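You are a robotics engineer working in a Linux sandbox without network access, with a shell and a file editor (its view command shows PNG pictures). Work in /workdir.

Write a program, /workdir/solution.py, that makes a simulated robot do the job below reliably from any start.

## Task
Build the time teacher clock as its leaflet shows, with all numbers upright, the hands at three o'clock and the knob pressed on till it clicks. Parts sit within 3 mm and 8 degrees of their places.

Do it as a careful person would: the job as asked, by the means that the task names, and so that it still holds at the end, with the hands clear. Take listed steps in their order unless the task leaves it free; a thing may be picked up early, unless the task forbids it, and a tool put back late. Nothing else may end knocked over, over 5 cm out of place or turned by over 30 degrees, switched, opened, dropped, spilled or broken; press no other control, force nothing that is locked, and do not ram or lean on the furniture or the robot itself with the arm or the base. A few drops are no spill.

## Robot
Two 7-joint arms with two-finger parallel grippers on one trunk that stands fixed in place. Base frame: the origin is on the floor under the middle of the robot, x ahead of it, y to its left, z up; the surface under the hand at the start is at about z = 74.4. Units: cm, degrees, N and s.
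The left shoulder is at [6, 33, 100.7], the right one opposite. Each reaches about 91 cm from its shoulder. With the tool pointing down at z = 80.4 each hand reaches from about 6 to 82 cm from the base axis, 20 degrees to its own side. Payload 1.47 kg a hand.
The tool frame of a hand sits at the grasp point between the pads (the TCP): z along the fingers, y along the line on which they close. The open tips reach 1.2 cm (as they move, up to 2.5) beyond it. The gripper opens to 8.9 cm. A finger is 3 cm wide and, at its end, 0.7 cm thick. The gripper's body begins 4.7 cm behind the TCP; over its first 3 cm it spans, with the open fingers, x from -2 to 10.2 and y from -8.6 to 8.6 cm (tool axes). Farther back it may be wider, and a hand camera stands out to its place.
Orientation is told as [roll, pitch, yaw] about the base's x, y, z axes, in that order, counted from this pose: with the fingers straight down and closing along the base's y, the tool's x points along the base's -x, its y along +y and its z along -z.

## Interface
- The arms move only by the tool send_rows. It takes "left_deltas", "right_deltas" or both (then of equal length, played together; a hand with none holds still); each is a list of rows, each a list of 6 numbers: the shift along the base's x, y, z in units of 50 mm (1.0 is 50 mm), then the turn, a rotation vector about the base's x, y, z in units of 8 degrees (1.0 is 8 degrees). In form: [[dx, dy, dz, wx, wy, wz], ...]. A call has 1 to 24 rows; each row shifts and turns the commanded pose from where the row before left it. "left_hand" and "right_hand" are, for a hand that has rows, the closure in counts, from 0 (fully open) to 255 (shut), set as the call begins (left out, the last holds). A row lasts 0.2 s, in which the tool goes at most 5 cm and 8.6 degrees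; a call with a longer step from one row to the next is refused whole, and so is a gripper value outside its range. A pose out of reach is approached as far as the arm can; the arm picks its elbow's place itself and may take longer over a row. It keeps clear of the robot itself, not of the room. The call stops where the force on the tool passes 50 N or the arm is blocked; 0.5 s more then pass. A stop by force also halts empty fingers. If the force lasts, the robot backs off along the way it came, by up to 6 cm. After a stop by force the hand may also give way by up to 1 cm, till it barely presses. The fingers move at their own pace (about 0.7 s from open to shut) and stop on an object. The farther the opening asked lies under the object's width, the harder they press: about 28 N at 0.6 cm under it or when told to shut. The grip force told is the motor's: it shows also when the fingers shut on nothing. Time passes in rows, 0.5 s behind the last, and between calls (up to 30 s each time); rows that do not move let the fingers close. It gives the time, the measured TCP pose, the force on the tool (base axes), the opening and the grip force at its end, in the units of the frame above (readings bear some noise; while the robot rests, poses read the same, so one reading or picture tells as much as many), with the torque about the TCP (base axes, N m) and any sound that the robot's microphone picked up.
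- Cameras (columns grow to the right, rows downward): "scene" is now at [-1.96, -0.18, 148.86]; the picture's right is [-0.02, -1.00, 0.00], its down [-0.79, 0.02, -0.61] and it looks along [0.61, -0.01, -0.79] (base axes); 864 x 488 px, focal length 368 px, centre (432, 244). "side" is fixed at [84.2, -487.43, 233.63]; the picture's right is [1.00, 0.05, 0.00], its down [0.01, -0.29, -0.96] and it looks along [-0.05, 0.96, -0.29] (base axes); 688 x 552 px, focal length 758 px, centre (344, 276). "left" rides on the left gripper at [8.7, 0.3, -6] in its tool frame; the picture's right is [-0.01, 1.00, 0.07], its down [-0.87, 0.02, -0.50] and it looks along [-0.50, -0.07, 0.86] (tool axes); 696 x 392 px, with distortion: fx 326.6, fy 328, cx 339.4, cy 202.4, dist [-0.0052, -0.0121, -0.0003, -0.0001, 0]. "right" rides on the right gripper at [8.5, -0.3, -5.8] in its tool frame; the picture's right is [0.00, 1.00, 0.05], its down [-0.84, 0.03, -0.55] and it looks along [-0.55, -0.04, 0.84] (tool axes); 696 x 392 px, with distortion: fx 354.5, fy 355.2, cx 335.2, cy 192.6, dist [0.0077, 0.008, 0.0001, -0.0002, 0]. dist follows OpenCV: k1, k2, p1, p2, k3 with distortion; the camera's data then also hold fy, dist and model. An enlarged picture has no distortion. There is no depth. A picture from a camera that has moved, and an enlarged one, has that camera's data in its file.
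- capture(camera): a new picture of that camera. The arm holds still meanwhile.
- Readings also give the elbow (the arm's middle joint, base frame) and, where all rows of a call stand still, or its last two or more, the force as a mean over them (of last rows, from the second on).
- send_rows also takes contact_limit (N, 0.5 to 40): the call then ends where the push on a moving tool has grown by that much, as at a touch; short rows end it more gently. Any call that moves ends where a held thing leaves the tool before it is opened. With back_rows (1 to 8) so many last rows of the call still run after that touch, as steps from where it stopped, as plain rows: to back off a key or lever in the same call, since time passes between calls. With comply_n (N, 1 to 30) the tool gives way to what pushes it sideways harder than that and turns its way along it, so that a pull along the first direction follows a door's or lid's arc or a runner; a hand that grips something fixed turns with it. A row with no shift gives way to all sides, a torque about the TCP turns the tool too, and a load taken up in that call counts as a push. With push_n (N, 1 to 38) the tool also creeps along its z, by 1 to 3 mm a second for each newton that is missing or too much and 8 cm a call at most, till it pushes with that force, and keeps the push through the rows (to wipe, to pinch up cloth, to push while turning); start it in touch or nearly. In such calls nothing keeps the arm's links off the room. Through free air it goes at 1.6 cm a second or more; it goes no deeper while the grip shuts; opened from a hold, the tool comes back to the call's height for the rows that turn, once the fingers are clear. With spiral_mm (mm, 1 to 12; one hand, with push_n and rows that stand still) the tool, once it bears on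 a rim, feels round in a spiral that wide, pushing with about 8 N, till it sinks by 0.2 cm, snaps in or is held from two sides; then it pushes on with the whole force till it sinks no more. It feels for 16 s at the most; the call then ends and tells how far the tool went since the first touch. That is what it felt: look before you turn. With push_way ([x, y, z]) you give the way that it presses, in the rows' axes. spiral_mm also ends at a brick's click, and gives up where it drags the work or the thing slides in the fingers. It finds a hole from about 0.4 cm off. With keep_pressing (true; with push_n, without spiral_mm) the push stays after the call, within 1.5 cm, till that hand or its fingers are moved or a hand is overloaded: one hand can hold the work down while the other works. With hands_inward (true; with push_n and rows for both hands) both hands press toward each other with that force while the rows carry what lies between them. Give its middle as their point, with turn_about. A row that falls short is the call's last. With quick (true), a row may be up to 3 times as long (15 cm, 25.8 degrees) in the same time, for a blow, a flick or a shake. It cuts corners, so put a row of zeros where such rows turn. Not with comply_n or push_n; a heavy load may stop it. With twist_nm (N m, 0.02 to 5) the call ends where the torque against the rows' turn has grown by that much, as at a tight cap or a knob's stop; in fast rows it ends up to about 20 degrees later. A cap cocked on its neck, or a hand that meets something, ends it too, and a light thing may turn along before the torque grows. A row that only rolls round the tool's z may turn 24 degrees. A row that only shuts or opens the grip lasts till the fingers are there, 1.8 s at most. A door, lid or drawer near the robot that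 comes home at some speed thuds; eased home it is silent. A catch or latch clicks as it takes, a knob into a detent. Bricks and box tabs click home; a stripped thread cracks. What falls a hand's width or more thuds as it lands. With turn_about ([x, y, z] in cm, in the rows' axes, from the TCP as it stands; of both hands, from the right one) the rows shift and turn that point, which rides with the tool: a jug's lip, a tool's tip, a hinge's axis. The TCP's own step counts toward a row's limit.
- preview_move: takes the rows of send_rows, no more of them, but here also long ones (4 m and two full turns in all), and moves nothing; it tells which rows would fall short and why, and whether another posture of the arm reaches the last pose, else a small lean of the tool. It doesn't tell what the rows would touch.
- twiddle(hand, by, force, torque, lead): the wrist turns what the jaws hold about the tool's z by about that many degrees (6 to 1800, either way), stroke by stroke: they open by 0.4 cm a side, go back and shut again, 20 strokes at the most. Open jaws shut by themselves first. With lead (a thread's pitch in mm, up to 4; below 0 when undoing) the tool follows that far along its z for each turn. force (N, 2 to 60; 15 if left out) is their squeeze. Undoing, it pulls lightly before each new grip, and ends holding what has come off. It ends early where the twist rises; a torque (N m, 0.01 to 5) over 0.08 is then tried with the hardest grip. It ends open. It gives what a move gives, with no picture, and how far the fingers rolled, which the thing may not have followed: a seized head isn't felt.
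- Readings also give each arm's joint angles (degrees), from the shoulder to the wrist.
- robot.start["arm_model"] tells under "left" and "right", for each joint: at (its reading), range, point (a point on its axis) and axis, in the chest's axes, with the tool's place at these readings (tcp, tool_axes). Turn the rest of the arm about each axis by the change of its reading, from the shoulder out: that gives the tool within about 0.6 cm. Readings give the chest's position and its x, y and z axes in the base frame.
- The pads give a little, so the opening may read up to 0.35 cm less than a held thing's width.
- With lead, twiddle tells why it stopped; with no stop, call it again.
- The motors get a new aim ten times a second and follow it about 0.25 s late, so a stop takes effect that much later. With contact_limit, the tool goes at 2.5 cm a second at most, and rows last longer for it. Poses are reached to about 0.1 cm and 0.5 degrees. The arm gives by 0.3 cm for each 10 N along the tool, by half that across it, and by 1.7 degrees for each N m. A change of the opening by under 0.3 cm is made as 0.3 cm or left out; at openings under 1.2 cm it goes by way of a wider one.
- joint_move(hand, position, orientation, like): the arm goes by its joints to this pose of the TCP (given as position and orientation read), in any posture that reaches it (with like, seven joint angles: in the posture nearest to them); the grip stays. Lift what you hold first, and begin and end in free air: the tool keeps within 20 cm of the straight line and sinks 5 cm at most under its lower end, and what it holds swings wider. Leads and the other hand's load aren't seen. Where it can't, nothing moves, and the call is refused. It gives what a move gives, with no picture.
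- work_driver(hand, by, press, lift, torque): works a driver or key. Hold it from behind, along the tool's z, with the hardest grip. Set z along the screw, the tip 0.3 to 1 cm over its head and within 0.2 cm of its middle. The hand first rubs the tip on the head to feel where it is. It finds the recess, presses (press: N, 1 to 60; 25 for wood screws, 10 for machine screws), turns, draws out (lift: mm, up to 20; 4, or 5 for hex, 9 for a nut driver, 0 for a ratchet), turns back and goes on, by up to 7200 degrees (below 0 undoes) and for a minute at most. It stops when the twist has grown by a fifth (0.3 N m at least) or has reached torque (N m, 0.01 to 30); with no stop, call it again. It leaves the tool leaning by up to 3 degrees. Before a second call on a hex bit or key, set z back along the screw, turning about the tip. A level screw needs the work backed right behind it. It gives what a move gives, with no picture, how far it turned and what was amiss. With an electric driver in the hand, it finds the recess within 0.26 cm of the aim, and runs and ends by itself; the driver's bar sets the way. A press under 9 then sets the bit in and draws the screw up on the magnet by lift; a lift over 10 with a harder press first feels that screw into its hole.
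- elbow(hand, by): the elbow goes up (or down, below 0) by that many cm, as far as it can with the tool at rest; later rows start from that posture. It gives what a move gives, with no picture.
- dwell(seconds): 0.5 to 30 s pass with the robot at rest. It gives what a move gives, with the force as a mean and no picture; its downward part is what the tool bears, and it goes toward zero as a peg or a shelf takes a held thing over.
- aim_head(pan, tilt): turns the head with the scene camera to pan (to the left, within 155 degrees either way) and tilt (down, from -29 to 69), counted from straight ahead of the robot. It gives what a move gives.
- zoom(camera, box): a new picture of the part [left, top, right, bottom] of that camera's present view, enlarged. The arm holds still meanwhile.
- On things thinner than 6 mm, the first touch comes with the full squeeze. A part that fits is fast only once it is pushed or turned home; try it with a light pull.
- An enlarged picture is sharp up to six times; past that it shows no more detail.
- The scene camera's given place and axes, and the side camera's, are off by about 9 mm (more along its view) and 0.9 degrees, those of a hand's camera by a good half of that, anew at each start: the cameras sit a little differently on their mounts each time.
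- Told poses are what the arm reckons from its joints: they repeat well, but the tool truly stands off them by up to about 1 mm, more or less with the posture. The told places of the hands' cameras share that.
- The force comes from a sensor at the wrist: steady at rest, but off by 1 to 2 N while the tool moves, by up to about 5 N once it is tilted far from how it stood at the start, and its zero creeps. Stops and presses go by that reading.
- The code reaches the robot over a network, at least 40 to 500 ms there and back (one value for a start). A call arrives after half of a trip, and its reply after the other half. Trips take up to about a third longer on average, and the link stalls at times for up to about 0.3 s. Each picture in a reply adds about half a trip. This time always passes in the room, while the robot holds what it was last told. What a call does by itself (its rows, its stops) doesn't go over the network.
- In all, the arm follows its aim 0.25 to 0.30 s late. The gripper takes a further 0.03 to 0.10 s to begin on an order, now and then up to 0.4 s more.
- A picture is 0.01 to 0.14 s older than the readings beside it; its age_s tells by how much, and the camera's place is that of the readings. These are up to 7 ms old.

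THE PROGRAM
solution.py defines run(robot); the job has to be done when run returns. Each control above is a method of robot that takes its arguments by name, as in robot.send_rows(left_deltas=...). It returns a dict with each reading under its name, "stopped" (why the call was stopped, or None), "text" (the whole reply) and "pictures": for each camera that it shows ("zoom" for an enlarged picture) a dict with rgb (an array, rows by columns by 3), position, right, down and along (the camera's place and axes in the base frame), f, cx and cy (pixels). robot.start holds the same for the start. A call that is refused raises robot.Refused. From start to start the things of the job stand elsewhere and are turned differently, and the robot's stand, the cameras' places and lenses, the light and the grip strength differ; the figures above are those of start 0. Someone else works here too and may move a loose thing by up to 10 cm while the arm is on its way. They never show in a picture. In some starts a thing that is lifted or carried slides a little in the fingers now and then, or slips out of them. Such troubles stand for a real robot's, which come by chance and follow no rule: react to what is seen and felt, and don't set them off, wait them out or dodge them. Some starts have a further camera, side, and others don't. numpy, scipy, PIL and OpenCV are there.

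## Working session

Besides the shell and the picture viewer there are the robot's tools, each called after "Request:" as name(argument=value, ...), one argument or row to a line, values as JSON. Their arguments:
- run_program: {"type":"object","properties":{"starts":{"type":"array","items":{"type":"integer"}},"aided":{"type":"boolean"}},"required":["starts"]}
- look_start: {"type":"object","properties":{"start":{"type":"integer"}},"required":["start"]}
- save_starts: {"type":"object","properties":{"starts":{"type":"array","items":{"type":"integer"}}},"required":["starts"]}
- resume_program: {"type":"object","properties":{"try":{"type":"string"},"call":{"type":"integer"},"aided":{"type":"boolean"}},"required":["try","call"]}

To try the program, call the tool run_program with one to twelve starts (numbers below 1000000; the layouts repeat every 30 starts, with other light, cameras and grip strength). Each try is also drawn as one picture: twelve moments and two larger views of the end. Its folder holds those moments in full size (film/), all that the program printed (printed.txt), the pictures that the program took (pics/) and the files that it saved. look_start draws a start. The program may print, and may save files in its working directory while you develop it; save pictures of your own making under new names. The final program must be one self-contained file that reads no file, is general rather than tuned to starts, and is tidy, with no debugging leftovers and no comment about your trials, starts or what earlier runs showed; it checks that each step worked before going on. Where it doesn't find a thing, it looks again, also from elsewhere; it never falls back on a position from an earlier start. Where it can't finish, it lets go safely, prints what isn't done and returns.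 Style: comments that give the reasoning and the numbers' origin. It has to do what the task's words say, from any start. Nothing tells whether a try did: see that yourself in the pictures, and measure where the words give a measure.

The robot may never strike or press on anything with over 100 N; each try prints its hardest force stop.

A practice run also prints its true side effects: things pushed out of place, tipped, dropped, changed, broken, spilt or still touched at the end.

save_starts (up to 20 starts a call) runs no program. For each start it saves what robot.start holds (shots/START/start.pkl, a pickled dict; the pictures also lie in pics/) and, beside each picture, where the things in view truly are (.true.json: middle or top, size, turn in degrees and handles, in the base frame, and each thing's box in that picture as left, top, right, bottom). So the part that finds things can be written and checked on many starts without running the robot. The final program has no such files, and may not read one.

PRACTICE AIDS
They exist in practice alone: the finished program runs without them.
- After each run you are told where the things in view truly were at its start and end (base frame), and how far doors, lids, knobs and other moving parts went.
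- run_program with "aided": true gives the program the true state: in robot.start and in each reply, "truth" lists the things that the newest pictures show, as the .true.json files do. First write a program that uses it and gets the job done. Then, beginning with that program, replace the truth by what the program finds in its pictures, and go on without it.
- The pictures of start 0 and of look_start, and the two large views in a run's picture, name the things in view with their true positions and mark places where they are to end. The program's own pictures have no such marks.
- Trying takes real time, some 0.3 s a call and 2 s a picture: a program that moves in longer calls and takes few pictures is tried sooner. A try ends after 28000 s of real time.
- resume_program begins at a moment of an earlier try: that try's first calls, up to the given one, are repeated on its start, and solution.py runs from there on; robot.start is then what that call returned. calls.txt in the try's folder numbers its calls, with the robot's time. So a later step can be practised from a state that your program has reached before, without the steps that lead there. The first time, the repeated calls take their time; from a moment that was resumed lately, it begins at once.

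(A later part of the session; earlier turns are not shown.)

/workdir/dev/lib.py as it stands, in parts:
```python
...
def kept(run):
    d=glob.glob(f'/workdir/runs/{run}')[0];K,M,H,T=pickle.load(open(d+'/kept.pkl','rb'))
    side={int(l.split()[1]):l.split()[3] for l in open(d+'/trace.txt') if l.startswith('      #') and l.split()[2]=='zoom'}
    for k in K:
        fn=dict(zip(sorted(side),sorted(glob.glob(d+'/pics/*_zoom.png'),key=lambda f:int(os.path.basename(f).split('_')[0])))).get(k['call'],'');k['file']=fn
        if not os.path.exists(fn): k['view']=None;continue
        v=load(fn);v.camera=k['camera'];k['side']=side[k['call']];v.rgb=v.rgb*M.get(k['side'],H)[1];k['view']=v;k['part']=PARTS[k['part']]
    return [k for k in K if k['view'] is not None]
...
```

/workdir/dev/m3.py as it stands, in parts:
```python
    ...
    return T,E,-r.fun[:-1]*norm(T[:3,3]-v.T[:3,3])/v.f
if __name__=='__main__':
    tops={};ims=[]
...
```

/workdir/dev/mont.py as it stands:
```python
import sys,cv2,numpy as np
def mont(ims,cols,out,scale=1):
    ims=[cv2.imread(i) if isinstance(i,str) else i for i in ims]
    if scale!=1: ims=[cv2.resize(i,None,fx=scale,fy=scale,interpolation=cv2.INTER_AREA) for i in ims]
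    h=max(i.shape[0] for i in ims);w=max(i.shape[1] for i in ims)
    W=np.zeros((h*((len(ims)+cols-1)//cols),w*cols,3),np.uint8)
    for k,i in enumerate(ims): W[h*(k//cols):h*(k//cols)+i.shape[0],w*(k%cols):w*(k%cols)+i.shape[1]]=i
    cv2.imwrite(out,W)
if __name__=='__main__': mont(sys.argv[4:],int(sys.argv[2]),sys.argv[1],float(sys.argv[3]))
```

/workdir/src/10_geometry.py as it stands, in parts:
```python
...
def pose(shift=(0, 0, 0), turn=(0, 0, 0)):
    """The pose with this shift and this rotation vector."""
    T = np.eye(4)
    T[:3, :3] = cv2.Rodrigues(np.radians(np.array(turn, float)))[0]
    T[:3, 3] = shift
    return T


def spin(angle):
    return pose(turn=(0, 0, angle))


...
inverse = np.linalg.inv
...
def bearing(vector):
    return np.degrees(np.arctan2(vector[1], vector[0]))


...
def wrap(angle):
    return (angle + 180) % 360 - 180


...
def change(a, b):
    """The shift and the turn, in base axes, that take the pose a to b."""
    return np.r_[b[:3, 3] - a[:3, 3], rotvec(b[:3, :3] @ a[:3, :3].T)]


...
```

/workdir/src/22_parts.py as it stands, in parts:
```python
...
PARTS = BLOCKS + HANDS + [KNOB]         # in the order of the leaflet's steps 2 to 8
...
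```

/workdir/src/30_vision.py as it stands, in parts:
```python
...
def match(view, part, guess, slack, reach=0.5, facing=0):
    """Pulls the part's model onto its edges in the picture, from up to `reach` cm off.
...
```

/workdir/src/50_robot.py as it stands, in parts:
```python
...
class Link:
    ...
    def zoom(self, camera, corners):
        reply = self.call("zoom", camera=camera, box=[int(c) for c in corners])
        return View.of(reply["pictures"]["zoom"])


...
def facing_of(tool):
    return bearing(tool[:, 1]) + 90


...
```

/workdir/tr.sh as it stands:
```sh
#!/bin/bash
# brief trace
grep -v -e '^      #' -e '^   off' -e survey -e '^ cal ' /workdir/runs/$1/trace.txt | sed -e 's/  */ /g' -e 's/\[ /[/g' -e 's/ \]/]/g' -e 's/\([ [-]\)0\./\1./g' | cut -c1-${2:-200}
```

```bash
cd /workdir && ls runs | tail -8; ls runs/015_start2 runs/015_start2/film | head -40; ./tr.sh 015_start2 160 | tail -60; cat dev/lib.py dev/show.py
```

```text
011_start0
012_start0
013_start0
014_start0
015_start0
015_start16
015_start2
015_start6
runs/015_start2:
calls.txt
film
film.png
kept.pkl
pics
printed.txt
solution.py
trace.txt

runs/015_start2/film:
00_0s.png
01_18s.png
02_55s.png
03_77s.png
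04_122s.png
05_153s.png
06_213s.png
07_267s.png
08_354s.png
09_440s.png
10_535s.png
11_565s.png
 placed .79 [-.09 .13 -.36 -.4 -.19 .22]
number 6 block
 plan right lean 0 cost .1 
 look .99 [.02 .01 -.01 -. -. -.53]
 grip 2.92 2.94 27.9 [.3, .4, .4]
 face 54 [.039 -.007 .009 -. -.001 -.294]
 jaws .88 [-.05 -.05 -.03 .01 -.45 -.9] free .84 [-.1 -.05 -.1 .04 -1.07 -.42]
 sunk [.03 .01 -.07 -.01 .05 .07] [-2.8, -1.8, 8.8]
 face 46 [-.007 -.023 -.013 -. -.001 -.01]
 placed .8 [.16 . -.25 -.13 -.38 1.17]
number 7 block
 plan right lean 0 cost .0 
 look .98 [-.08 .04 .02 . -. .67]
 grip 2.39 2.4 27.5 [.1, -.2, .7]
 face 43 [.025 .037 -.019 . -. .018]
 jaws .57 [.32 -.01 -.05 .02 .08 -4.86] free .84 [-.15 -.07 -.52 .05 -.35 .05]
 sunk [.09 . 1.12 .19 -.19 -.21] [.1, -.1, .2]
 spiral [-.37 .03 .87 -.82 -.11 -1.41] stopped in row 3 (right hand): it sank and bears again, or is held from two sides; the commanded pose is now the measured
 face 43 [-.012 .005 -.007 -. -. -.054]
 jaws .61 [-.05 -.01 -.03 .03 .06 .6] free .85 [-.49 -.05 -.42 .04 .64 4.37]
 sunk [.06 .03 1.02 .16 -.25 .03] [-.1, -.1, .7]
 spiral [-.45 -.02 .23 -.84 -1.16 -1.97] stopped in row 3 (right hand): it sank and bears again, or is held from two sides; the commanded pose is now the measur
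 face 49 [-.079 -.024 .027 .001 -. -.032]
 placed .84 [.14 .01 -.28 -. .11 2.47]
number 8 block
 plan left lean 0 cost .44 
 look .92 [.14 .15 .01 -. . -2.33]
 grip 3.04 3.05 27.5 [-.2, .5, 1.5]
 face 18 [-.058 .072 -.022 -. -. .117]
 jaws .6 [-.03 -.01 -.03 .02 .12 1.28] free .64 [-.07 -.02 -.09 .05 -.71 .84]
 sunk [.02 -.02 -.01 .06 -.23 .14] [-.1, .6, .3]
 face 30 [.035 .003 -. -. -.001 .069]
 placed .82 [-.01 -.01 .02 .34 -.03 -1.18]
number 9 block
 plan right lean 0 cost .1 
 look .84 [-.15 .06 -.03 -. . -1.57]
 grip 2.12 2.1 27.3 [.1, .1, .3]
 face 55 [.018 -.091 .026 .002 .001 -.2]
 jaws .6 [-. .01 .01 . -.52 .48] free .64 [.32 .02 .2 .01 -3.58 2.73]
 sunk [.04 .06 .52 -.19 -.28 .14] [.0, .1, .3]
 spiral [-.71 -.48 -.07 .39 -.62 .04] None
TROUBLE the right arm did not arrive (out of its reach)
MISSING number 9 block
number 10 block
 plan left lean 0 cost .5 
 look .91 [-.02 .07 -.03 -. . .27]
 grip 3.2 3.2 27.4 [.2, .2, -.1]
 face 20 [-.617 -.529 -.046 -. .001 -31.106]
 jaws .59 [-.05 .11 -.04 .03 -.03 .21] free .64 [-.16 .09 -.24 .07 -2.98 1.94]
 sunk [. -.02 .74 .07 -.14 .21] [-.2, .5, .1]
 spiral [-.03 .06 .67 -.46 -.02 1.31] None
TROUBLE the left arm did not arrive (out of its reach)
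MISSING number 10 block
number 11 block
 plan right lean 8 cost .42 
 look .88 [-.04 -.01 .02 -. -. 1.02]
 grip 2.39 2.4 27.0 [.2, .3, .0]
 face 39 [.182 -.437 .035 .001 .001 29.531]
 jaws .62 [.02 .04 -.05 .02 -1.2 -.19] free .73 [-.08 .04 -.29 . -3.36 -.14]
TROUBLE the right arm did not arrive (out of its reach)
import glob,pickle,json,sys,time
sys.path.insert(0,'/workdir/dev')
from mont import mont
def trace(*a):
    if VERB[0]: print(*a)
VERB=[0]
def keep(*a,**k): pass
for f in sorted(glob.glob('/workdir/src/[1-8]*.py')): exec(compile(open(f).read(),f,'exec'))
np.set_printoptions(suppress=True,linewidth=200,precision=3)
TN=[f'number {n} block' for n in 'one two three four five six seven eight nine ten eleven twelve'.split()]+['short clock hand','long clock hand','centre knob']
BYN=dict(zip(TN,PARTS))
def true_pose(t):
    T=pose(t['centre'][:2]+[t['foot_top_z'][0]],(0,0,t['yaw']))
    if 'hand' in t['name']: T=T@pose((0,1.2-t['size'][1]/2,0))
    if 'face' in t['name']: T=raised(T,2)
    return T
def truth(s):
    d={}
    for f in glob.glob(f'/workdir/shots/{s}/pics/*.true.json'):
        for t in json.load(open(f))['things']: d[t['name']]=t
    return d
def load(fn):
    j=json.load(open(fn[:-3]+'json'));j['rgb']=cv2.imread(fn)[...,::-1].copy();return View.of(j)
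def draw(v,part,T,size=260):
    w=v.around(apply(T,part.middle),part.radius+.5,1000);k=size/max(w.size)
    im=cv2.resize(w.rgb,None,fx=k,fy=k,interpolation=cv2.INTER_LINEAR)[...,::-1].clip(0,255).astype(np.uint8).copy()
    E=np.vstack([s.silhouette(apply(inverse(T),v.eye)) for s in part.solids]+[part.mark_edges])
    for u in (w.project(apply(T,E[:,0]))+.5)*k-.5: cv2.circle(im,tuple(np.round(u).astype(int).tolist()),0,(0,255,0))
    return im
def kept(run):
    d=glob.glob(f'/workdir/runs/{run}')[0];K,M,H,T=pickle.load(open(d+'/kept.pkl','rb'))
    side={int(l.split()[1]):l.split()[3] for l in open(d+'/trace.txt') if l.startswith('      #') and l.split()[2]=='zoom'}
    for k in K:
        fn=dict(zip(sorted(side),sorted(glob.glob(d+'/pics/*_zoom.png'),key=lambda f:int(os.path.basename(f).split('_')[0])))).get(k['call'],'');k['file']=fn
        if not os.path.exists(fn): k['view']=None;continue
        v=load(fn);v.camera=k['camera'];k['side']=side[k['call']];v.rgb=v.rgb*M.get(k['side'],H)[1];k['view']=v;k['part']=PARTS[k['part']]
    return [k for k in K if k['view'] is not None]
import os
from lib import *
K=kept(sys.argv[1]);tags=sys.argv[2].split(',')
mont([draw(k['view'],k['part'],k['pose'],int(sys.argv[4]) if len(sys.argv)>4 else 260) for k in K if k['tag'] in tags],int(sys.argv[3]),'/workdir/pics/a.png')
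```

```bash
cd /workdir && for s in 6 16 0; do echo == $s; grep -A32 '^centre knob' runs/015_start$s/trace.txt | tail -20 | sed -e 's/  */ /g' | cut -c1-520; done; grep -i -h click runs/015*/trace.txt | head
```

```text
== 6
 grip 2.4 2.4 21.9 [0.0, 0.1, -0.3]
 # 319 send l 3 {} t 453.1 [60.7, 37.69, 83.16] [0.0, 0.0, -86.7] q [ -3 24 -2 108 1 48 88] el [ 23 34 125] F [0.1, -0.3, -0.8] gap 2.4 21.6 
 off [-0.05 -0.04 -0. -0. 0. 0.31]
 # 320 join l 0 {} t 454.8 [60.38, -3.29, 83.12] [0.0, 0.0, -170.7] q [34 44 0 76 0 60 43] el [ 26 20 118] F [0.1, 0.3, -1.0] gap 2.4 22.5 
 # 321 dwell 
 # 322 zoom left
 face 45 [-0.003 -0.01 0.024 0.002 0.001 -0.326]
 jaws 0.53 [ 0.08 0.01 -0.02 -0. 0.27 5.61] free 0.64 [ 0.45 0. 1.09 1.76 36.46 9.54]
 # 323 send l 1 {} t 456.9 [60.33, -3.16, 82.62] [0.1, 0.1, -175.7] q [33 44 1 76 -1 59 38] el [ 26 20 118] F [0.0, 0.2, -0.7] gap 2.4 21.7 
 off [ 0.05 0.07 0.06 -0.03 0.18 0.33]
 # 324 send l 20 {'contact_limit': 4} t 459.9 [60.42, -3.2, 81.56] [0.2, 0.4, -175.7] q [33 45 1 77 -1 58 38] el [ 26 20 118] F [1.3, -0.3, -1.1] gap 2.4 22.1 ["stopped in row 13 (left hand): the force on the tool changed by as much as was asked; the commanded pose now lies on the row's line, as far along as the tool got"]
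 off [ 0.14 0.03 0.95 -0.11 -0.12 0.33]
 sunk [ 0.14 0.03 0.55 -0.11 -0.12 0.33] [1.3, -0.3, -1.1]
 # 325 send l 3 {'push_n': 10, 'push_way': [0, 0, -1], 'spiral_mm': 4} t 477.5 [60.09, -3.33, 80.49] [0.6, 0.7, -176.0] q [33 45 1 79 -1 55 38] el [ 26 20 118] F [6.1, -1.6, 6.0] gap 2.4 21.8 ['the left tool went since the first touch: [-0.33, -0.13, -0.68]']
 spiral [-0.19 -0.1 -0.52 -0.48 -0.45 0.02] None
 # 326 send l 20 {'contact_limit': 36} t 482.1 [60.1, -3.39, 80.12] [0.6, 0.8, -176.0] q [33 46 1 79 -1 55 38] el [ 27 20 118] F [-5.4, 5.9, 29.6] gap 2.4 21.3 
 off [ 0.01 -0.06 1.63 0.01 -0.1 0. ]
 pressed [-0.18 -0.16 -0.89 -0.48 -0.55 0.02] time_s: 482.1
left_position: [60.1, -3.39, 80.12]
left_orientation: [0.6, 0.8, -176.0]
== 16
 # 331 send r 3 {} t 489.4 [37.09, 19.62, 82.66] [0.3, 0.2, -92.5] q [ 57 36 3 91 -2 53 -27] el [ 17 -15 122] F [0.3, -0.7, 0.7] gap 2.36 22.3 
 off [-0. -0.08 -0.02 0.19 -0.31 -0.15]
 # 332 join r 0 {} t 493.0 [39.6, -11.25, 82.7] [-0.1, 0.1, 98.1] q [ 36 0 -3 142 0 37 115] el [ 11 -30 130] F [-0.3, -0.7, 0.9] gap 2.36 21.7 
 # 333 dwell 
 # 334 zoom right
 face 46 [-0.021 -0.025 -0.015 0.001 -0.002 0.006]
 jaws 0.69 [-0.04 -0.09 -0.02 -0.01 0.46 4.85] free 0.7 [-0.26 -0.07 -0.19 0.18 5.29 7.87]
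 # 335 send r 1 {} t 495.2 [39.57, -11.19, 82.02] [0.5, 0.6, 93.0] q [ 36 2 -3 142 0 37 120] el [ 11 -30 130] F [0.2, -0.8, 0.5] gap 2.36 22.5 
 off [-0.02 0. -0.02 0.08 0.24 -0.01]
 # 336 send r 20 {'contact_limit': 4} t 497.2 [39.62, -11.26, 81.57] [0.5, 0.6, 93.0] q [ 36 3 -3 142 0 36 120] el [ 12 -29 130] F [0.1, -0.9, 0.8] gap 2.36 21.5 ["stopped in row 7 (right hand): the force on the tool changed by as much as was asked; the commanded pose now lies on the row's line, as far along as the tool got"]
 off [ 0.03 -0.07 1.48 0.08 0.24 -0.01]
 sunk [ 0.03 -0.07 1.08 0.08 0.24 -0.01] [0.1, -0.9, 0.8]
 # 337 send r 3 {'push_n': 10, 'push_way': [0, 0, -1], 'spiral_mm': 4} t 515.0 [39.72, -11.21, 80.05] [0.8, 0.1, 93.3] q [ 35 5 -2 142 1 34 119] el [ 13 -29 129] F [0.7, 2.0, 3.7] gap 2.36 16.7 ['the right tool went since the first touch: [0.07, 0.02, -0.85]']
 spiral [ 0.13 -0.02 -0.44 0.56 0.57 0.29] None
 # 338 send r 20 {'contact_limit': 36} t 519.6 [39.72, -11.22, 79.87] [0.8, 0.1, 93.3] q [ 35 5 -2 142 1 33 119] el [ 13 -29 129] F [-1.1, -1.3, 4.6] gap 2.36 16.3 ["stopped in row 20 (right hand): the force on the tool changed by as much as was asked; the commanded pose now lies on the row's line, as far along as the tool got"]
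 off [ 0. -0.01 1.82 0. 0. 0. ]
 pressed [ 0.13 -0.03 -0.62 0.56 0.57 0.29] time_s: 519.6
left_position: [36.0, 30.88, 121.65]
left_orientation: [0.1, -0.2, 40.0]
left_force: [0.4, -0.6, 0.4]
== 0
 # 627 send l 3 {} t 740.5 [55.29, 6.29, 83.78] [0.0, 0.0, -83.9] q [ 29 26 -1 105 1 49 124] el [ 21 25 125] F [-0.4, 0.6, 0.1] gap 2.36 27.5 
 off [-0.01 0.01 0.05 -0. 0. -0.05]
 # 628 join l 0 {} t 745.1 [61.69, -8.59, 83.76] [0.0, -0.1, 79.6] q [ 37 55 0 55 0 70 -64] el [ 28 17 113] F [-0.2, 0.5, 0.4] gap 2.36 27.5 
 # 629 dwell 
 # 630 zoom left
 face 45 [ 0.018 -0.002 0.015 0.001 0.001 -0.014]
 jaws 0.78 [ 0.12 -0.03 -0.01 0. 0.23 -0.7 ] free 0.79 [ 0.03 -0.02 -0.06 -0.02 3.52 0.43]
 # 631 send l 1 {} t 747.5 [61.7, -8.37, 83.1] [-0.1, 0.4, 79.7] q [ 36 55 0 57 0 68 -64] el [ 28 17 113] F [-0.3, 1.1, 0.5] gap 2.36 27.4 
 off [-0.06 0.04 -0.01 -0.28 -0.05 -0.24]
 # 632 send l 20 {'contact_limit': 4} t 750.3 [61.69, -8.39, 82.22] [0.0, 0.3, 79.7] q [ 36 56 0 57 0 67 -64] el [ 28 17 113] F [-1.0, 0.3, -0.1] gap 2.36 27.5 ["stopped in row 11 (left hand): the force on the tool changed by as much as was asked; the commanded pose now lies on the row's line, as far along as the tool got"]
 off [-0.07 0.02 1.06 -0.17 0.03 -0.24]
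 sunk [-0.07 0.02 0.66 -0.17 0.03 -0.24] [-1.0, 0.3, -0.1]
 # 633 send l 3 {'push_n': 10, 'push_way': [0, 0, -1], 'spiral_mm': 4} t 760.6 [61.36, -8.7, 81.57] [-0.4, 0.0, 80.3] q [ 37 56 1 58 -1 66 -62] el [ 28 17 113] F [-3.7, 1.4, 2.0] gap 2.36 27.2 ['the left tool went since the first touch: [-0.35, -0.27, -0.38]', 'stopped in row 3 (left hand): it sank and bears again, or is held from two sides; the commanded pose is now the measured one']
 spiral [-0.4 -0.29 0.01 0.06 -0.42 0.36] stopped in row 3 (left hand): it sank and bears again, or is held from two sides; the commanded pose is now the measured one
 # 634 send l 20 {'contact_limit': 36} t 765.3 [61.34, -8.86, 80.98] [-0.7, 0.3, 80.3] q [ 37 56 1 59 -1 64 -62] el [ 28 17 113] F [-11.4, 6.1, 20.0] gap 2.36 27.3 
 off [-0.02 -0.16 1.41 -0.35 -0.25 0. ]
 pressed [-0.42 -0.45 -0.58 -0.29 -0.66 0.37] time_s: 765.3
left_position: [61.34, -8.86, 80.98]
left_orientation: [-0.7, 0.3, 80.3]
left_force: [-11.4, 6.1, 20.0]
```

```bash
cd /workdir && grep -A24 '  pressed' runs/015_start6/trace.txt | cut -c1-400 | tail -22; grep -il -e sound -e thud -e click runs/*/trace.txt runs/*/calls.txt runs/*/printed.txt; tail -12 runs/015_start6/calls.txt | cut -c1-300
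```

```text
left_force: [-5.4, 5.9, 29.6]
left_ft_torque: [0.23, 0.21, -0.01]
left_finger_gap: 2.4
left_finger_force: 21.3
left_joint angles: [33.1, 45.5, 1.1, 78.8, -0.9, 54.8, 38.4]
left_elbow: [26.52, 19.5, 117.51]
right_position: [35.93, -30.98, 121.8]
right_orientation: [0.2, 0.0, -40.1]
right_force: [0.3, 0.0, -0.2]
right_ft_torque: [-0.01, 0.05, -0.02]
right_finger_gap: 3.0
right_finger_force: 0.0
right_joint angles: [3.8, -26.2, 0.0, 99.8, 0.1, 106.3, -136.1]
right_elbow: [-2.2, -33.49, 129.29]
left joints allow a turn about the tool's z of: [240.0, -160.0]
chest position: [-0.07, 0.02, 100.67]
chest axes: [[1.0, 0.0, 0.0007], [0.0, 1.0, -0.0002], [-0.0007, 0.0002, 1.0]]
head pan, tilt: [0.0, 49.9] ['stopped', 'text', 'time_s', 'left_position', 'left_orientation', 'left_force', 'left_ft_torque', 'left_finger_gap', 'left_finger_force', 'left_joint angles', 'left_elbow', 'right_position', 'right_orientation', 'right_force', 'right_ft_torque', 'right_finger_gap', 'right_finger_force', 'right_joint angles', 'right_elbow', "left joints allow a turn about the tool's z o
      # 327 send l 1 {} t 482.9 [60.04, -3.34, 80.17] [0.5, 0.6, -176.0] q [33 45  1 79 -1 55 38] el [ 26  20 118] F [6.2, -1.9, 4.1] gap 2.4 21.3 
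   off [-0.06  0.05 -0.15  0.09  0.21  0.  ]
      # 328 send l 1 {'left_hand': 169} t 484.3 [60.04, -3.33, 80.19] [0.5, 0.5, -176.0] q [33 45  1 79 -1 55 38] el [ 26  20 118] F [0.1, 0.0, -0.4] gap 2.96 0.1 
      # 329 send l 2 {} t 485.3 [59.62, -3.24, 84.61] [0.0, 0.1, -176.0] q [33 42  1 77 -1 61 39] el [ 26  20 119] F [-0.2, 0.0, -1.0] gap 2.96 0.1 
336 492.7 s zoom
337 492.9 s zoom
338 493.0 s zoom
339 493.2 s zoom
340 493.3 s zoom
341 493.5 s zoom
342 493.6 s zoom
343 493.8 s zoom
344 493.9 s zoom
345 494.1 s zoom
346 494.2 s zoom
347 494.4 s zoom
```

```bash
cd /workdir && python3 dev/show.py 015_start2 jaws 4 300; grep -A28 '^number 9' runs/015_start2/trace.txt | sed -e 's/  */ /g' | cut -c1-330 | tail -12; tail -12 runs/015_start2/trace.txt | sed -e 's/  */ /g' | cut -c1-330
```

```text
 # 263 dwell 
 # 264 zoom right
 face 55 [ 0.018 -0.091 0.026 0.002 0.001 -0.2 ]
 jaws 0.6 [-0. 0.01 0.01 0. -0.52 0.48] free 0.64 [ 0.32 0.02 0.2 0.01 -3.58 2.73]
 # 265 send r 2 {} t 449.3 [36.79, 2.78, 79.4] [0.2, -0.7, -93.5] q [ 48 17 2 127 -2 36 -36] el [ 15 -23 127] F [-0.3, 0.4, 0.3] gap 2.12 27.6 
 off [-0.04 0.02 0.02 -0.09 -0.29 0.14]
 # 266 send r 16 {'contact_limit': 10} t 452.6 [36.87, 2.82, 78.75] [0.2, -0.8, -93.5] q [ 48 18 2 127 -2 36 -36] el [ 15 -23 127] F [0.0, 0.1, 0.3] gap 2.09 27.7 ["stopped in row 12 (right hand): the force on the tool changed by as much as was asked; the commanded pose now lies on the row's line, as far along as the tool got"]
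 off [ 0.04 0.06 0.92 -0.19 -0.28 0.14]
 sunk [ 0.04 0.06 0.52 -0.19 -0.28 0.14] [0.0, 0.1, 0.3]
 # 267 send r 3 {'push_n': 10, 'push_way': [0, 0, -1], 'spiral_mm': 4} t 462.3 [36.12, 2.28, 78.16] [0.5, -0.2, -93.6] q [ 47 17 2 130 -2 33 -35] el [ 15 -23 127] F [2.2, -1.3, 11.0] gap 2.09 27.8 ['the right tool went since the first touch: [-0.75, -0.5, -0.02]']
 spiral [-0.71 -0.48 -0.07 0.39 -0.62 0.04] None
 # 268 send r 1 {'right_hand': 178} t 464.8 [36.02, 2.29, 78.16] [0.0, -0.7, -93.1] q [ 47 17 2 129 -2 34 -36] el [ 15 -23 127] F [0.2, 0.1, 0.4] gap 2.68 0.0 
 off [ 0.01 0.05 -0.04 -0.1 0.17 0.09]
 # 323 join r 0 {} t 557.9 [46.78, 11.4, 83.43] [-0.2, 7.9, -34.3] q [ 46 35 -1 91 10 57 -106] el [ 21 -18 122] F [-0.1, 0.1, 0.3] gap 2.39 27.4 
 # 324 dwell 
 # 325 zoom right
 face 39 [ 0.182 -0.437 0.035 0.001 0.001 29.531]
 jaws 0.62 [ 0.02 0.04 -0.05 0.02 -1.2 -0.19] free 0.73 [-0.08 0.04 -0.29 0. -3.36 -0.14]
 # 326 send r 4 {} t 561.9 [42.98, 10.79, 81.5] [2.3, 5.3, -4.5] q [ 44 31 5 101 4 50 -130] el [ 20 -19 123] F [9.2, 5.5, 18.6] gap 2.45 27.2 
 off [ 1.02 0.67 1.79 2.15 -1.67 -0.35]
TROUBLE the right arm did not arrive (out of its reach)
 # 327 send r 1 {'right_hand': 155} t 563.7 [42.84, 10.84, 81.46] [2.1, 5.6, -4.1] q [ 44 31 5 100 4 50 -130] el [ 20 -19 123] F [0.3, -0.1, 0.3] gap 3.53 0.1 
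 # 328 send r 1 {} t 564.7 [41.81, 10.13, 82.61] [0.1, 7.2, -3.9] q [ 44 30 6 100 4 55 -130] el [ 20 -19 124] F [0.5, 0.1, 0.1] gap 3.53 0.1 
 off [-1.03 -0.71 -1.83 -1.87 1.73 0.42]
```

View /workdir/runs/015_start2/film.png

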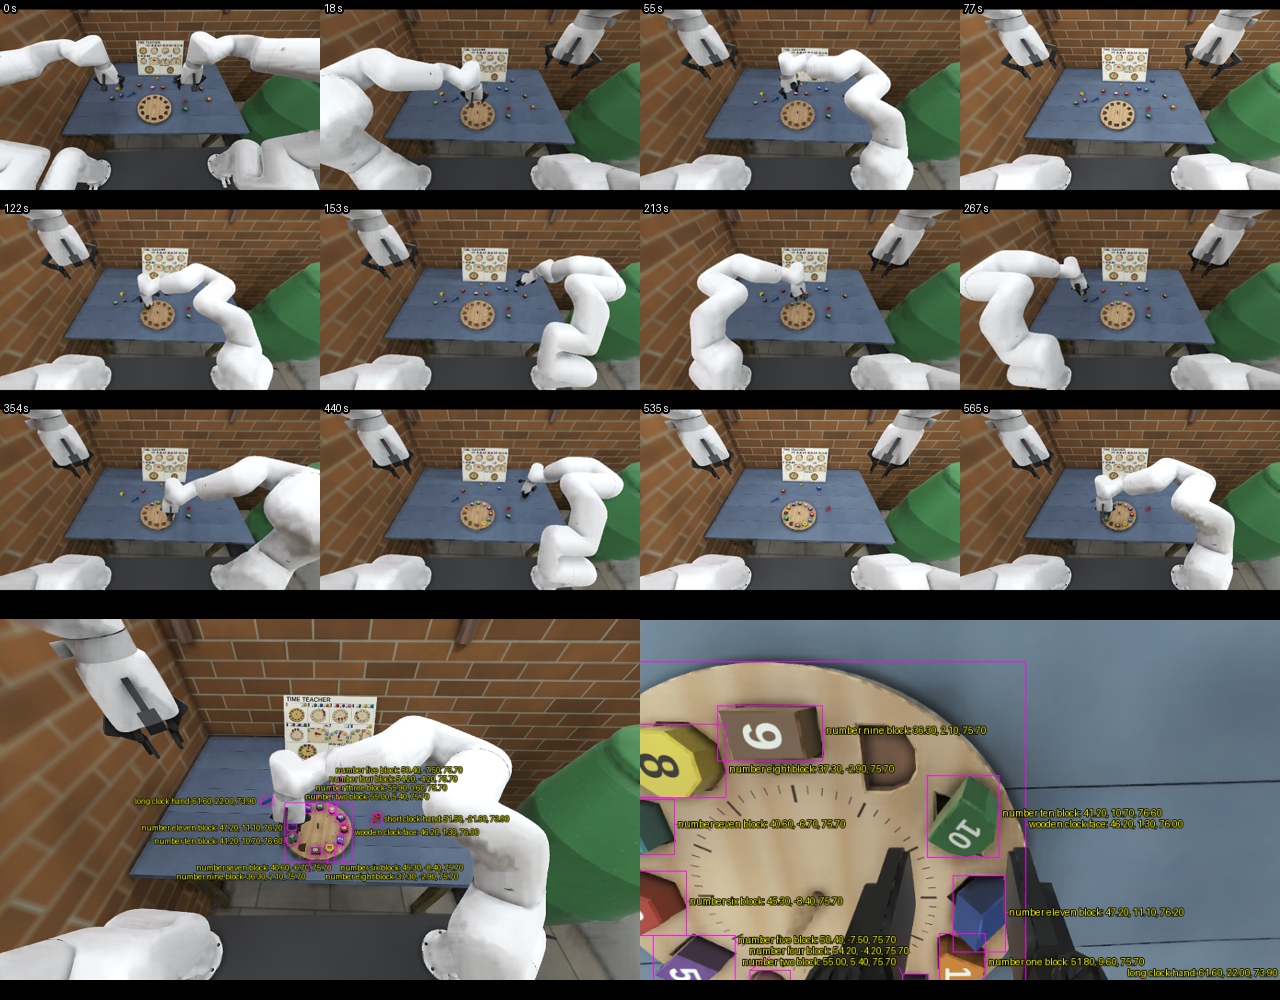

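```bash
cd /workdir && cat > solution.py <<'E'
import numpy as np
def run(robot):
    def show(tag,r):
        extra=[l for l in r["text"].split("\n") if not l.startswith(("left","right","time_s","chest","head"))]
        print(tag,r["left_position"],r["left_force"],r["left_finger_gap"],extra,[k for k in r if not k.startswith(("left","right","time_s","chest","head"))])
        return r
    r=show("start",robot.start)
    p=np.array(r["left_position"])
    robot.capture(camera="left")
    r=show("shut",robot.send_rows(left_deltas=[[*((np.array([60.1,-3.3,84.0])-p)/5),0,0,0],[0]*6,[0]*6,[0]*6,[0]*6],left_hand=255))
    robot.zoom(camera="left",box=[200,100,500,392])
    r=show("touch",robot.send_rows(left_deltas=[[0,0,-.02,0,0,0]]*24,contact_limit=3))
    robot.zoom(camera="left",box=[200,100,500,392])
    for f in (5,10,15,20,25,30,35,38):
        r=show(f,robot.send_rows(left_deltas=[[0]*6]*6,push_n=f))
    robot.zoom(camera="left",box=[200,100,500,392])
    r=show("up",robot.send_rows(left_deltas=[[0,0,.1,0,0,0]]*2))
    r=show("touch",robot.send_rows(left_deltas=[[0,0,-.02,0,0,0]]*24,contact_limit=3))
    r=show("up",robot.send_rows(left_deltas=[[0,0,.3,0,0,0]]*2))
E
```

```text
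(no output)
```

Request:
resume_program(
  try="015_start6",
  call=329,
)

```text
start 6: the program ran to its end; ended at 510 s after 17 calls; force stops 0; side effects: none; picture: runs/016_start6/film.png
truly, at the start (base frame, cm): wooden clock face middle [60.5, -3.2, 76.5], turned -81.0 degrees; number one block middle [35.6, 25.4, 75.0], turned 105.0 degrees; number two block middle [63.8, -33.2, 75.0], turned 109.0 degrees; number three block middle [66.6, -18.5, 75.0], turned 115.0 degrees; number four block middle [64.3, 24.7, 75.0], turned -116.0 degrees; number five block middle [41.6, 9.5, 75.0], turned -45.0 degrees; number six block middle [74.2, -25.2, 75.0], turned 65.0 degrees; number seven block middle [61.4, -39.4, 75.0], turned -167.0 degrees; number eight block middle [47.2, 15.4, 75.0], turned -18.0 degrees; number nine block middle [50.5, -21.3, 75.0], turned -73.0 degrees; number ten block middle [53.9, 15.2, 75.0], turned 114.0 degrees; number eleven block middle [61.6, -20.3, 75.0], turned 121.0 degrees; number twelve block middle [41.4, 0.6, 75.0], turned -89.0 degrees; short clock hand middle [50.2, 30.0, 74.4], turned -62.0 degrees; long clock hand middle [45.2, -37.7, 74.4], turned 57.0 degrees; centre knob middle [60.8, 37.6, 74.8], turned -41.0 degrees
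truly, at the end (base frame, cm): wooden clock face middle [59.8, -3.4, 76.5], turned -80.0 degrees; number one block middle [69.3, -6.7, 76.2], turned -80.0 degrees; number two block middle [66.2, -10.9, 76.2], turned -80.0 degrees; number three block middle [61.8, -13.0, 76.2], turned -80.0 degrees; number four block middle [56.5, -12.6, 76.2], turned -80.0 degrees; number five block middle [52.4, -9.7, 76.2], turned -80.0 degrees; number six block middle [50.2, -5.2, 76.2], turned -81.0 degrees; number seven block middle [50.6, 0.0, 76.2], turned -80.0 degrees; number eight block middle [53.6, 4.1, 76.2], turned -80.0 degrees; number nine block middle [58.2, 6.2, 76.2], turned -80.0 degrees; number ten block middle [63.3, 5.8, 76.2], turned -80.0 degrees; number eleven block middle [67.4, 2.8, 76.2], turned -80.0 degrees; number twelve block middle [69.3, -1.7, 76.2], turned -80.0 degrees; short clock hand middle [60.1, -5.1, 76.4], turned -170.0 degrees; long clock hand middle [62.6, -3.0, 77.3], turned -80.0 degrees; centre knob middle [59.8, -3.4, 78.9], turned -139.0 degrees
start [59.63, -3.26, 84.61] [-0.2, 0.0, -1.0] 2.96 [] ['stopped', 'text', 'pictures', 'arm_model']
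shut [60.12, -3.31, 84.04] [-0.1, 0.0, -0.4] 0.0 [] ['stopped', 'text', 'pictures']
touch [60.12, -3.32, 82.38] [-0.2, 0.0, 0.2] 0.0 ["stopped in row 19 (left hand): the force on the tool changed by as much as was asked; the commanded pose now lies on the row's line, as far along as the tool got"] ['stopped', 'text', 'stopped in row 19 (left hand)', 'pictures']
5 [60.15, -3.35, 82.37] [-2.7, 1.8, 5.7] 0.0 [] ['stopped', 'text', 'pictures']
10 [60.15, -3.35, 82.36] [-4.3, 1.9, 9.8] 0.0 [] ['stopped', 'text', 'pictures']
15 [60.18, -3.38, 82.25] [-7.3, 4.2, 15.7] 0.0 ['heard: snap'] ['stopped', 'text', 'heard', 'pictures']
20 [60.19, -3.39, 82.24] [-9.5, 5.7, 20.0] 0.0 [] ['stopped', 'text', 'pictures']
25 [60.2, -3.4, 82.24] [-10.3, 6.9, 25.1] 0.0 [] ['stopped', 'text', 'pictures']
30 [60.22, -3.42, 82.23] [-12.8, 8.8, 29.5] 0.0 [] ['stopped', 'text', 'pictures']
35 [60.24, -3.43, 82.21] [-15.8, 10.8, 35.4] 0.0 [] ['stopped', 'text', 'pictures']
38 [60.26, -3.45, 82.2] [-16.4, 10.5, 37.7] 0.0 [] ['stopped', 'text', 'pictures']
up [60.24, -3.43, 82.22] [-9.7, 5.8, 24.3] 0.0 [] ['stopped', 'text', 'pictures']
touch [60.24, -3.38, 82.24] [-0.1, -0.6, 0.4] 0.0 ["stopped in row 4 (left hand): the force on the tool changed by as much as was asked; the commanded pose now lies on the row's line, as far along as the tool got"] ['stopped', 'text', 'stopped in row 4 (left hand)', 'pictures']
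up [60.15, -3.28, 85.18] [0.1, -0.1, -0.5] 0.0 [] ['stopped', 'text', 'pictures']
```

View /workdir/pics/a.png

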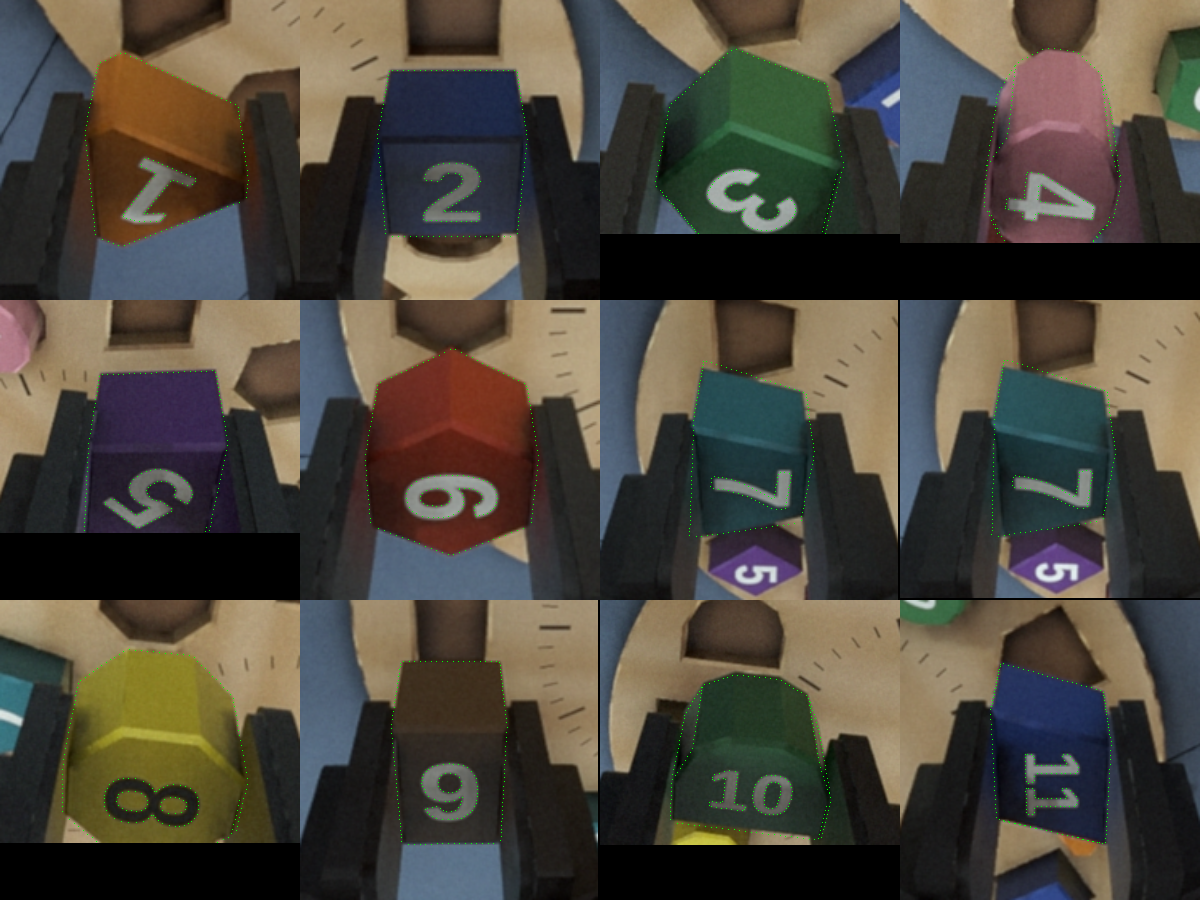

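```bash
cd /workdir; for s in 0 2 6 16; do echo == $s; ./tr.sh 015_start$s 130 | grep -e '^number' -e '^short' -e '^long' -e '^centre' -e jaws -e sunk -e spiral -e plan| awk '/^number|^short|^long|^centre/{printf "\n%s ", $2; next} /plan/{printf "%s%s ", substr($2,1,1), $4; next} /jaws/{printf "| J %s %s %s %s p%s y%s F %s %s %s %s p%s y%s", $2,$3,$4,$5,$7,$8,$10,$11,$12,$13,$15,$16; next} /sunk/{printf " S %s", $4} /spiral/{printf " SP %s %s %s", $2,$3,$4}'; done
```

```text
== 0

1 l0 | J .86 [.06 .02 -.02 p-.64 y1.37] F .86 [.01 .04 -.09 p-1.34 y.56] S -.03
2 l0 | J .8 [-.04 -.04 -.06 p.15 y1.83] F .79 [-.14 -.02 -.16 p-.14 y1.36] S -.07
3 r0 | J .69 [-.03 -.05 -.05 p.13 y-3.52] F .74 [-.14 -.06 -.17 p-.39 y-3.31] S -.05
4 r0 
5 l15 | J .69 [.05 -.09 -.05 p.15 y2.27] F .73 [-.09 -.07 -.3 p-.51 y1.72] S .01
6 r15 | J .84 [-.03 .08 -.03 p-.49 y.38] F .83 [-.08 .08 -.12 p-1.06 y.33] S -.01
7 r0 | J .6 [.28 .05 -.04 p-.09 y-2.44] F .79 [-.15 . -.43 p-.44 y-.27] S .97 SP [-.11 -.36 .2
8 r37 | J .69 [. .17 -.01 p-.77 y-1.03] F .74 [.05 .17 -.02 p-2.08 y-1.2] S -.04
9 r0 | J .65 [.03 -.02 . p-.49 y.33] F .67 [.04 -.03 -.04 p-1.88 y.47] S -.02
10 r0 r0 r0 r0 r0 r0 r0 r0 r0 r0 r0 r0 r0 r0 r0 r0 r0 r0 r0 r0 r0 r0 r0 r0 
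11 r8 | J .79 [.05 .02 -.02 p-.44 y-.89] F .8 [. .02 -.09 p-.61 y-.82] S -.09
12 l0 | J .84 [-.02 .06 -.04 p-1.15 y.03] F .84 [-.06 .07 -.09 p-1.56 y.37] S .55 SP [-.05 .03 -.06
hand r0 | J .77 [-.07 .04 -.01 p-1.34 y-2.59] F .75 [-.03 .04 .03 p-2.1 y-2.66] S -.12
hand l0 | J .68 [-.06 . -.07 p.96 y5.02] F .74 [-.21 -. -.21 p3.26 y6.] S -.09
knob l0 | J .78 [.12 -.03 -.01 p.23 y-.7] F .79 [.03 -.02 -.06 p3.52 y.43] S .66 SP [-.4 -.29 .01== 2

1 r0 r0 | J .73 [-.03 -.07 -.04 p-.5 y-.2] F .71 [-.1 -.07 -.14 p-1.31 y.35] S -.04
2 r37 r0 | J .69 [-.06 .03 -.04 p.03 y-.69] F .73 [-.22 .02 -.21 p-.11 y-.28] S .5 SP [-.06 -.13 -.05
3 l0 | J .75 [.01 -.08 -.02 p.81 y-.08] F .75 [-.02 -.08 -. p2.07 y-.1] S -.08
4 l0 | J .61 [.08 -.03 -.03 p.32 y-.51] F .63 [-. -.05 -.09 p.74 y-.49] S .69 SP [-.09 .05 .09
5 l0 l0 | J .68 [-.04 -.07 -.04 p.62 y.74] F .75 [-.12 -.08 -.1 p.84 y.65] S -.05
6 r0 | J .88 [-.05 -.05 -.03 p-.45 y-.9] F .84 [-.1 -.05 -.1 p-1.07 y-.42] S -.07
7 r0 | J .57 [.32 -.01 -.05 p.08 y-4.86] F .84 [-.15 -.07 -.52 p-.35 y.05] S 1.12 SP [-.37 .03 .87| J .61 [-.05 -.01 -.03 p.06 y.6] F .85 [-.49 -.05 -.42 p.64 y4.37] S 1.02 SP [-.45 -.02 .23
8 l0 | J .6 [-.03 -.01 -.03 p.12 y1.28] F .64 [-.07 -.02 -.09 p-.71 y.84] S -.01
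9 r0 | J .6 [-. .01 .01 p-.52 y.48] F .64 [.32 .02 .2 p-3.58 y2.73] S .52 SP [-.71 -.48 -.07
10 l0 | J .59 [-.05 .11 -.04 p-.03 y.21] F .64 [-.16 .09 -.24 p-2.98 y1.94] S .74 SP [-.03 .06 .67
11 r8 | J .62 [.02 .04 -.05 p-1.2 y-.19] F .73 [-.08 .04 -.29 p-3.36 y-.14]== 6

1 r0 | J .84 [-.05 .13 -.01 p-.51 y.83] F .83 [-.07 .14 -.04 p-1.1 y.75] S -.05
2 r0 | J .76 [-.06 .02 -.04 p-.02 y-.82] F .79 [-.18 .01 -.15 p-.33 y-.34] S -.09
3 r0 | J .67 [.04 -.05 -.06 p-.18 y.04] F .83 [-.16 -.05 -.26 p-.99 y.25] S -.03
4 l0 | J .46 [.03 -.02 . p-1.1 y.1] F .48 [.07 -.03 .01 p-2.18 y-.03] S -.01
5 l0 | J .6 [-.07 -.01 -.02 p.33 y.96] F .68 [-.27 .01 -.19 p1.02 y.67] S -.09
6 r0 | J .8 [.06 -.04 .02 p-1.03 y1.51] F .81 [.13 -.04 .05 p-1.89 y1.94] S .02
7 r0 | J .62 [. -.07 -.04 p-.21 y1.23] F .73 [-.18 -.09 -.2 p-.74 y.86] S .66 SP [-.07 .07 .01
8 r0 | J .57 [-.02 -.06 -.04 p-.13 y.11] F .59 [-.09 -.06 -.11 p-.34 y.07] S .01
9 r0 | J .71 [.03 -.04 . p-.4 y-3.25] F .77 [.02 -.06 -.03 p-1.41 y.] S .63 SP [-.08 -.03 .01
10 l0 | J .73 [-.12 -.02 -.03 p-.72 y.83] F .76 [-.15 -.02 -.12 p-2.35 y.63] S .5 SP [-.1 .03 -.15
11 r15 | J .61 [.01 .06 -.04 p.19 y-.86] F .79 [-.13 .04 -.35 p-1.58 y.11] S -.
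12 r8 | J .81 [-.01 -.03 -.03 p-.82 y1.06] F .83 [-.09 -.03 -.13 p-1.25 y.66] S -.09
hand l0 | J .79 [.02 .02 -.03 p-.16 y-.41] F .81 [-.07 .02 -.12 p1.05 y-.53] S -.07
hand r0 | J .59 [-.03 .03 -.04 p-.27 y-.37] F .62 [-.14 .01 -.15 p.52 y-.42] S -.07
knob l0 | J .53 [.08 .01 -.02 p.27 y5.61] F .64 [.45 . 1.09 p36.46 y9.54] S .55 SP [-.19 -.1 -.52== 16

1 l0 | J .86 [.08 .04 -. p-.7 y-.4] F .86 [.09 .04 -.02 p-1.53 y-.38] S .01
2 r0 | J .81 [-.07 -.09 -.07 p.18 y.24] F .87 [-.21 -.09 -.23 p-.45 y.15] S -.12
3 r8 | J .75 [.1 .07 -.08 p-1.05 y-1.39] F .77 [-.06 .07 -.3 p-1.49 y-1.14] S -.15
4 l0 | J .62 [-.08 .03 .04 p1.32 y.38] F .61 [-.04 .03 .08 p2.17 y.27] S .01
5 r0 | J .63 [-.02 .08 -.03 p.3 y.6] F .64 [-.15 .09 -.2 p-1.37 y-.09] S .
6 r0 | J .8 [.04 . -.01 p-.9 y-.85] F .78 [.05 .01 -.03 p-2.04 y-1.] S .02
7 r0 | J .78 [-.1 -.12 -.04 p.01 y.09] F .81 [-.23 -.11 -.16 p-.13 y.24] S .01
8 l0 | J .56 [-.02 -.06 -.04 p-.69 y.56] F .58 [-.1 -.07 -.12 p-1.24 y.54] S -.01
9 r0 | J .81 [-.05 .01 -.02 p-.29 y1.51] F .84 [-.17 .02 -.15 p-.83 y1.88] S -.05
10 l8 | J .59 [.06 -.05 -.04 p-.61 y2.91] F .68 [.08 -.06 -.07 p-1.99 y2.41] S -.06
11 l0 | J .74 [-.11 -.08 -.02 p-.07 y-.67] F .73 [-.14 -.08 -.09 p-1.44 y-.44] S -.09
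12 l0 | J .79 [-.07 -.05 -.05 p-.87 y1.01] F .84 [-.16 -.05 -.14 p-1.83 y.93] S -.1
hand l0 | J .81 [-.07 .02 -.05 p.12 y-.49] F .86 [-.36 -.01 -.28 p3.33 y-.45] S 1.7 SP [-.33 -.83 -.26
hand r0 | J .75 [-.02 -.05 -.09 p.29 y-.14] F .82 [-.1 -.04 -.21 p1.11 y-.05] S -.09
knob r0 | J .69 [-.04 -.09 -.02 p.46 y4.85] F .7 [-.26 -.07 -.19 p5.29 y7.87] S 1.08 SP [.13 -.02 -.44
```

```bash
cd /workdir && cat > dev/t_jaw.py <<'E'
from lib import *
def nominal(k):
    held=k['held'];part=k['part'];G=inverse(held)
    a=bearing(G[:,1]);p=min(part.pinches,key=lambda p:abs(wrap(2*(a-p.angle))))
    d=wrap(2*(p.angle-a))/2
    c=np.r_[p.centre,0];G=pose(c,(0,0,d))@pose(-c)@G
    G=pose(G[:3,1]*((c-G[:3,3])@G[:3,1]))@G
    return inverse(G)
if __name__=='__main__':
  for r in (0,2,6,16):
    K=[k for k in kept(f'015_start{r}') if k['tag']=='jaws' and k['part'].kind=='block']
    for side in('left','right'):
        R=[]
        for k in K:
            if k['side']!=side: continue
            tool=k['tool'];N=tool@nominal(k);f=facing_of(tool);lv=spin(-f)
            s=match(k['view'],k['part'],N,(0.5, 0.5, 0.02, 0.1, .3, 10),facing=f)
            s2=match(k['view'],k['part'],s.pose,(0.5, 0.5, 1, 0.1, .3, 10),facing=f)
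            c=change(lv@N,lv@s.pose);c2=change(lv@N,lv@s2.pose);c0=change(lv@N,lv@tool@k['held'])
            R.append([PARTS.index(k['part'])+1,s.score,c[0],c[1],c[5],c2[2],c0[1],c0[5]])
        print(r,side);print(np.array(R).T.round(2))
E
cd dev && python3 t_jaw.py
```

```text
0 left
[[ 1.    2.    5.   12.  ]
 [ 0.85  0.74  0.64  0.8 ]
 [ 0.06  0.01  0.08 -0.01]
 [-0.02 -0.02 -0.04 -0.02]
 [ 1.49  2.14  2.16 -0.13]
 [-0.1  -0.16 -0.29 -0.1 ]
 [-0.04  0.02  0.05 -0.07]
 [-0.12 -0.15 -0.12  0.32]]
0 right
[[ 3.    6.    7.    8.    9.   11.  ]
 [ 0.66  0.83  0.56  0.67  0.67  0.78]
 [ 0.04 -0.02  0.32 -0.01  0.01  0.06]
 [ 0.02  0.01  0.05  0.05 -0.    0.03]
 [-4.24  0.61 -2.74 -1.48  0.17 -0.91]
 [-0.16 -0.12 -0.41 -0.02  0.02 -0.1 ]
 [ 0.07 -0.08 -0.   -0.11  0.02  0.01]
 [-0.15 -0.05 -0.1   0.04 -0.09  0.08]]
2 left
[[ 3.    4.    5.    8.   10.  ]
 [ 0.73  0.59  0.64  0.58  0.57]
 [ 0.05  0.12  0.01 -0.   -0.01]
 [-0.02  0.01 -0.01 -0.01 -0.02]
 [-0.04 -0.26  1.11  1.46  0.28]
 [-0.05 -0.09 -0.11 -0.07 -0.16]
 [ 0.06  0.05  0.06  0.   -0.13]
 [ 0.07  0.2  -0.01 -0.02  0.29]]
2 right
[[ 1.    2.    6.    7.    7.    9.   11.  ]
 [ 0.69  0.63  0.87  0.57  0.6   0.58  0.62]
 [-0.01 -0.02 -0.03  0.38 -0.02 -0.04  0.02]
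 [ 0.01  0.   -0.    0.04  0.04 -0.    0.01]
 [-0.57 -1.11 -0.94 -5.38 -4.62  0.6  -0.78]
 [-0.13 -0.2  -0.09 -0.49 -0.42  0.04 -0.33]
 [ 0.08 -0.03  0.05  0.05  0.04 -0.02 -0.04]
 [-0.09 -0.03  0.16 -0.27 -5.12  0.05 -0.09]]
6 left
[[ 4.    5.   10.  ]
 [ 0.43  0.57  0.71]
 [-0.   -0.03 -0.12]
 [ 0.   -0.01 -0.02]
 [ 0.18  1.    0.52]
 [-0.01 -0.2  -0.09]
 [ 0.03  0.   -0.  ]
 [-0.08  0.17 -0.23]]
6 right
[[ 1.    2.    3.    6.    7.    8.    9.   11.   12.  ]
 [ 0.82  0.71  0.61  0.77  0.57  0.53  0.69  0.6   0.79]
 [-0.05 -0.02  0.1   0.02  0.04  0.01  0.01  0.04 -0.01]
 [ 0.01 -0.03 -0.02 -0.    0.02 -0.04  0.02  0.01 -0.03]
 [ 0.64 -1.12 -0.19  1.61  0.4   0.41 -3.56 -1.06  1.1 ]
 [-0.05 -0.15 -0.24  0.09 -0.2  -0.1   0.01 -0.34 -0.14]
 [-0.12 -0.05  0.02  0.04  0.08  0.02  0.06 -0.05  0.01]
 [-0.24  0.1  -0.19  0.16 -0.19  0.02 -0.2  -0.12 -0.02]]
16 left
[[ 1.    4.    8.   10.   11.   12.  ]
 [ 0.84  0.6   0.5   0.58  0.73  0.67]
 [ 0.06 -0.08  0.01  0.08 -0.09 -0.05]
 [-0.03  0.01 -0.02 -0.03 -0.03 -0.01]
 [-0.4   0.72  0.6   3.39 -0.39  0.78]
 [-0.01  0.11 -0.11 -0.13 -0.07 -0.14]
 [-0.07 -0.01  0.03  0.02  0.04  0.04]
 [ 0.16  0.16 -0.07  0.26  0.36 -0.06]]
16 right
[[ 2.    3.    5.    6.    7.    9.  ]
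 [ 0.72  0.66  0.63  0.77  0.75  0.78]
 [ 0.    0.11  0.01  0.02 -0.06 -0.05]
 [-0.04  0.03 -0.01 -0.03 -0.03 -0.  ]
 [ 0.63 -2.01  0.74 -0.34  0.38  1.26]
 [-0.22 -0.33 -0.12  0.01 -0.15 -0.14]
 [ 0.06 -0.04 -0.09 -0.03  0.09 -0.01]
 [ 0.09 -0.3  -0.15 -0.04  0.23 -0.15]]
```

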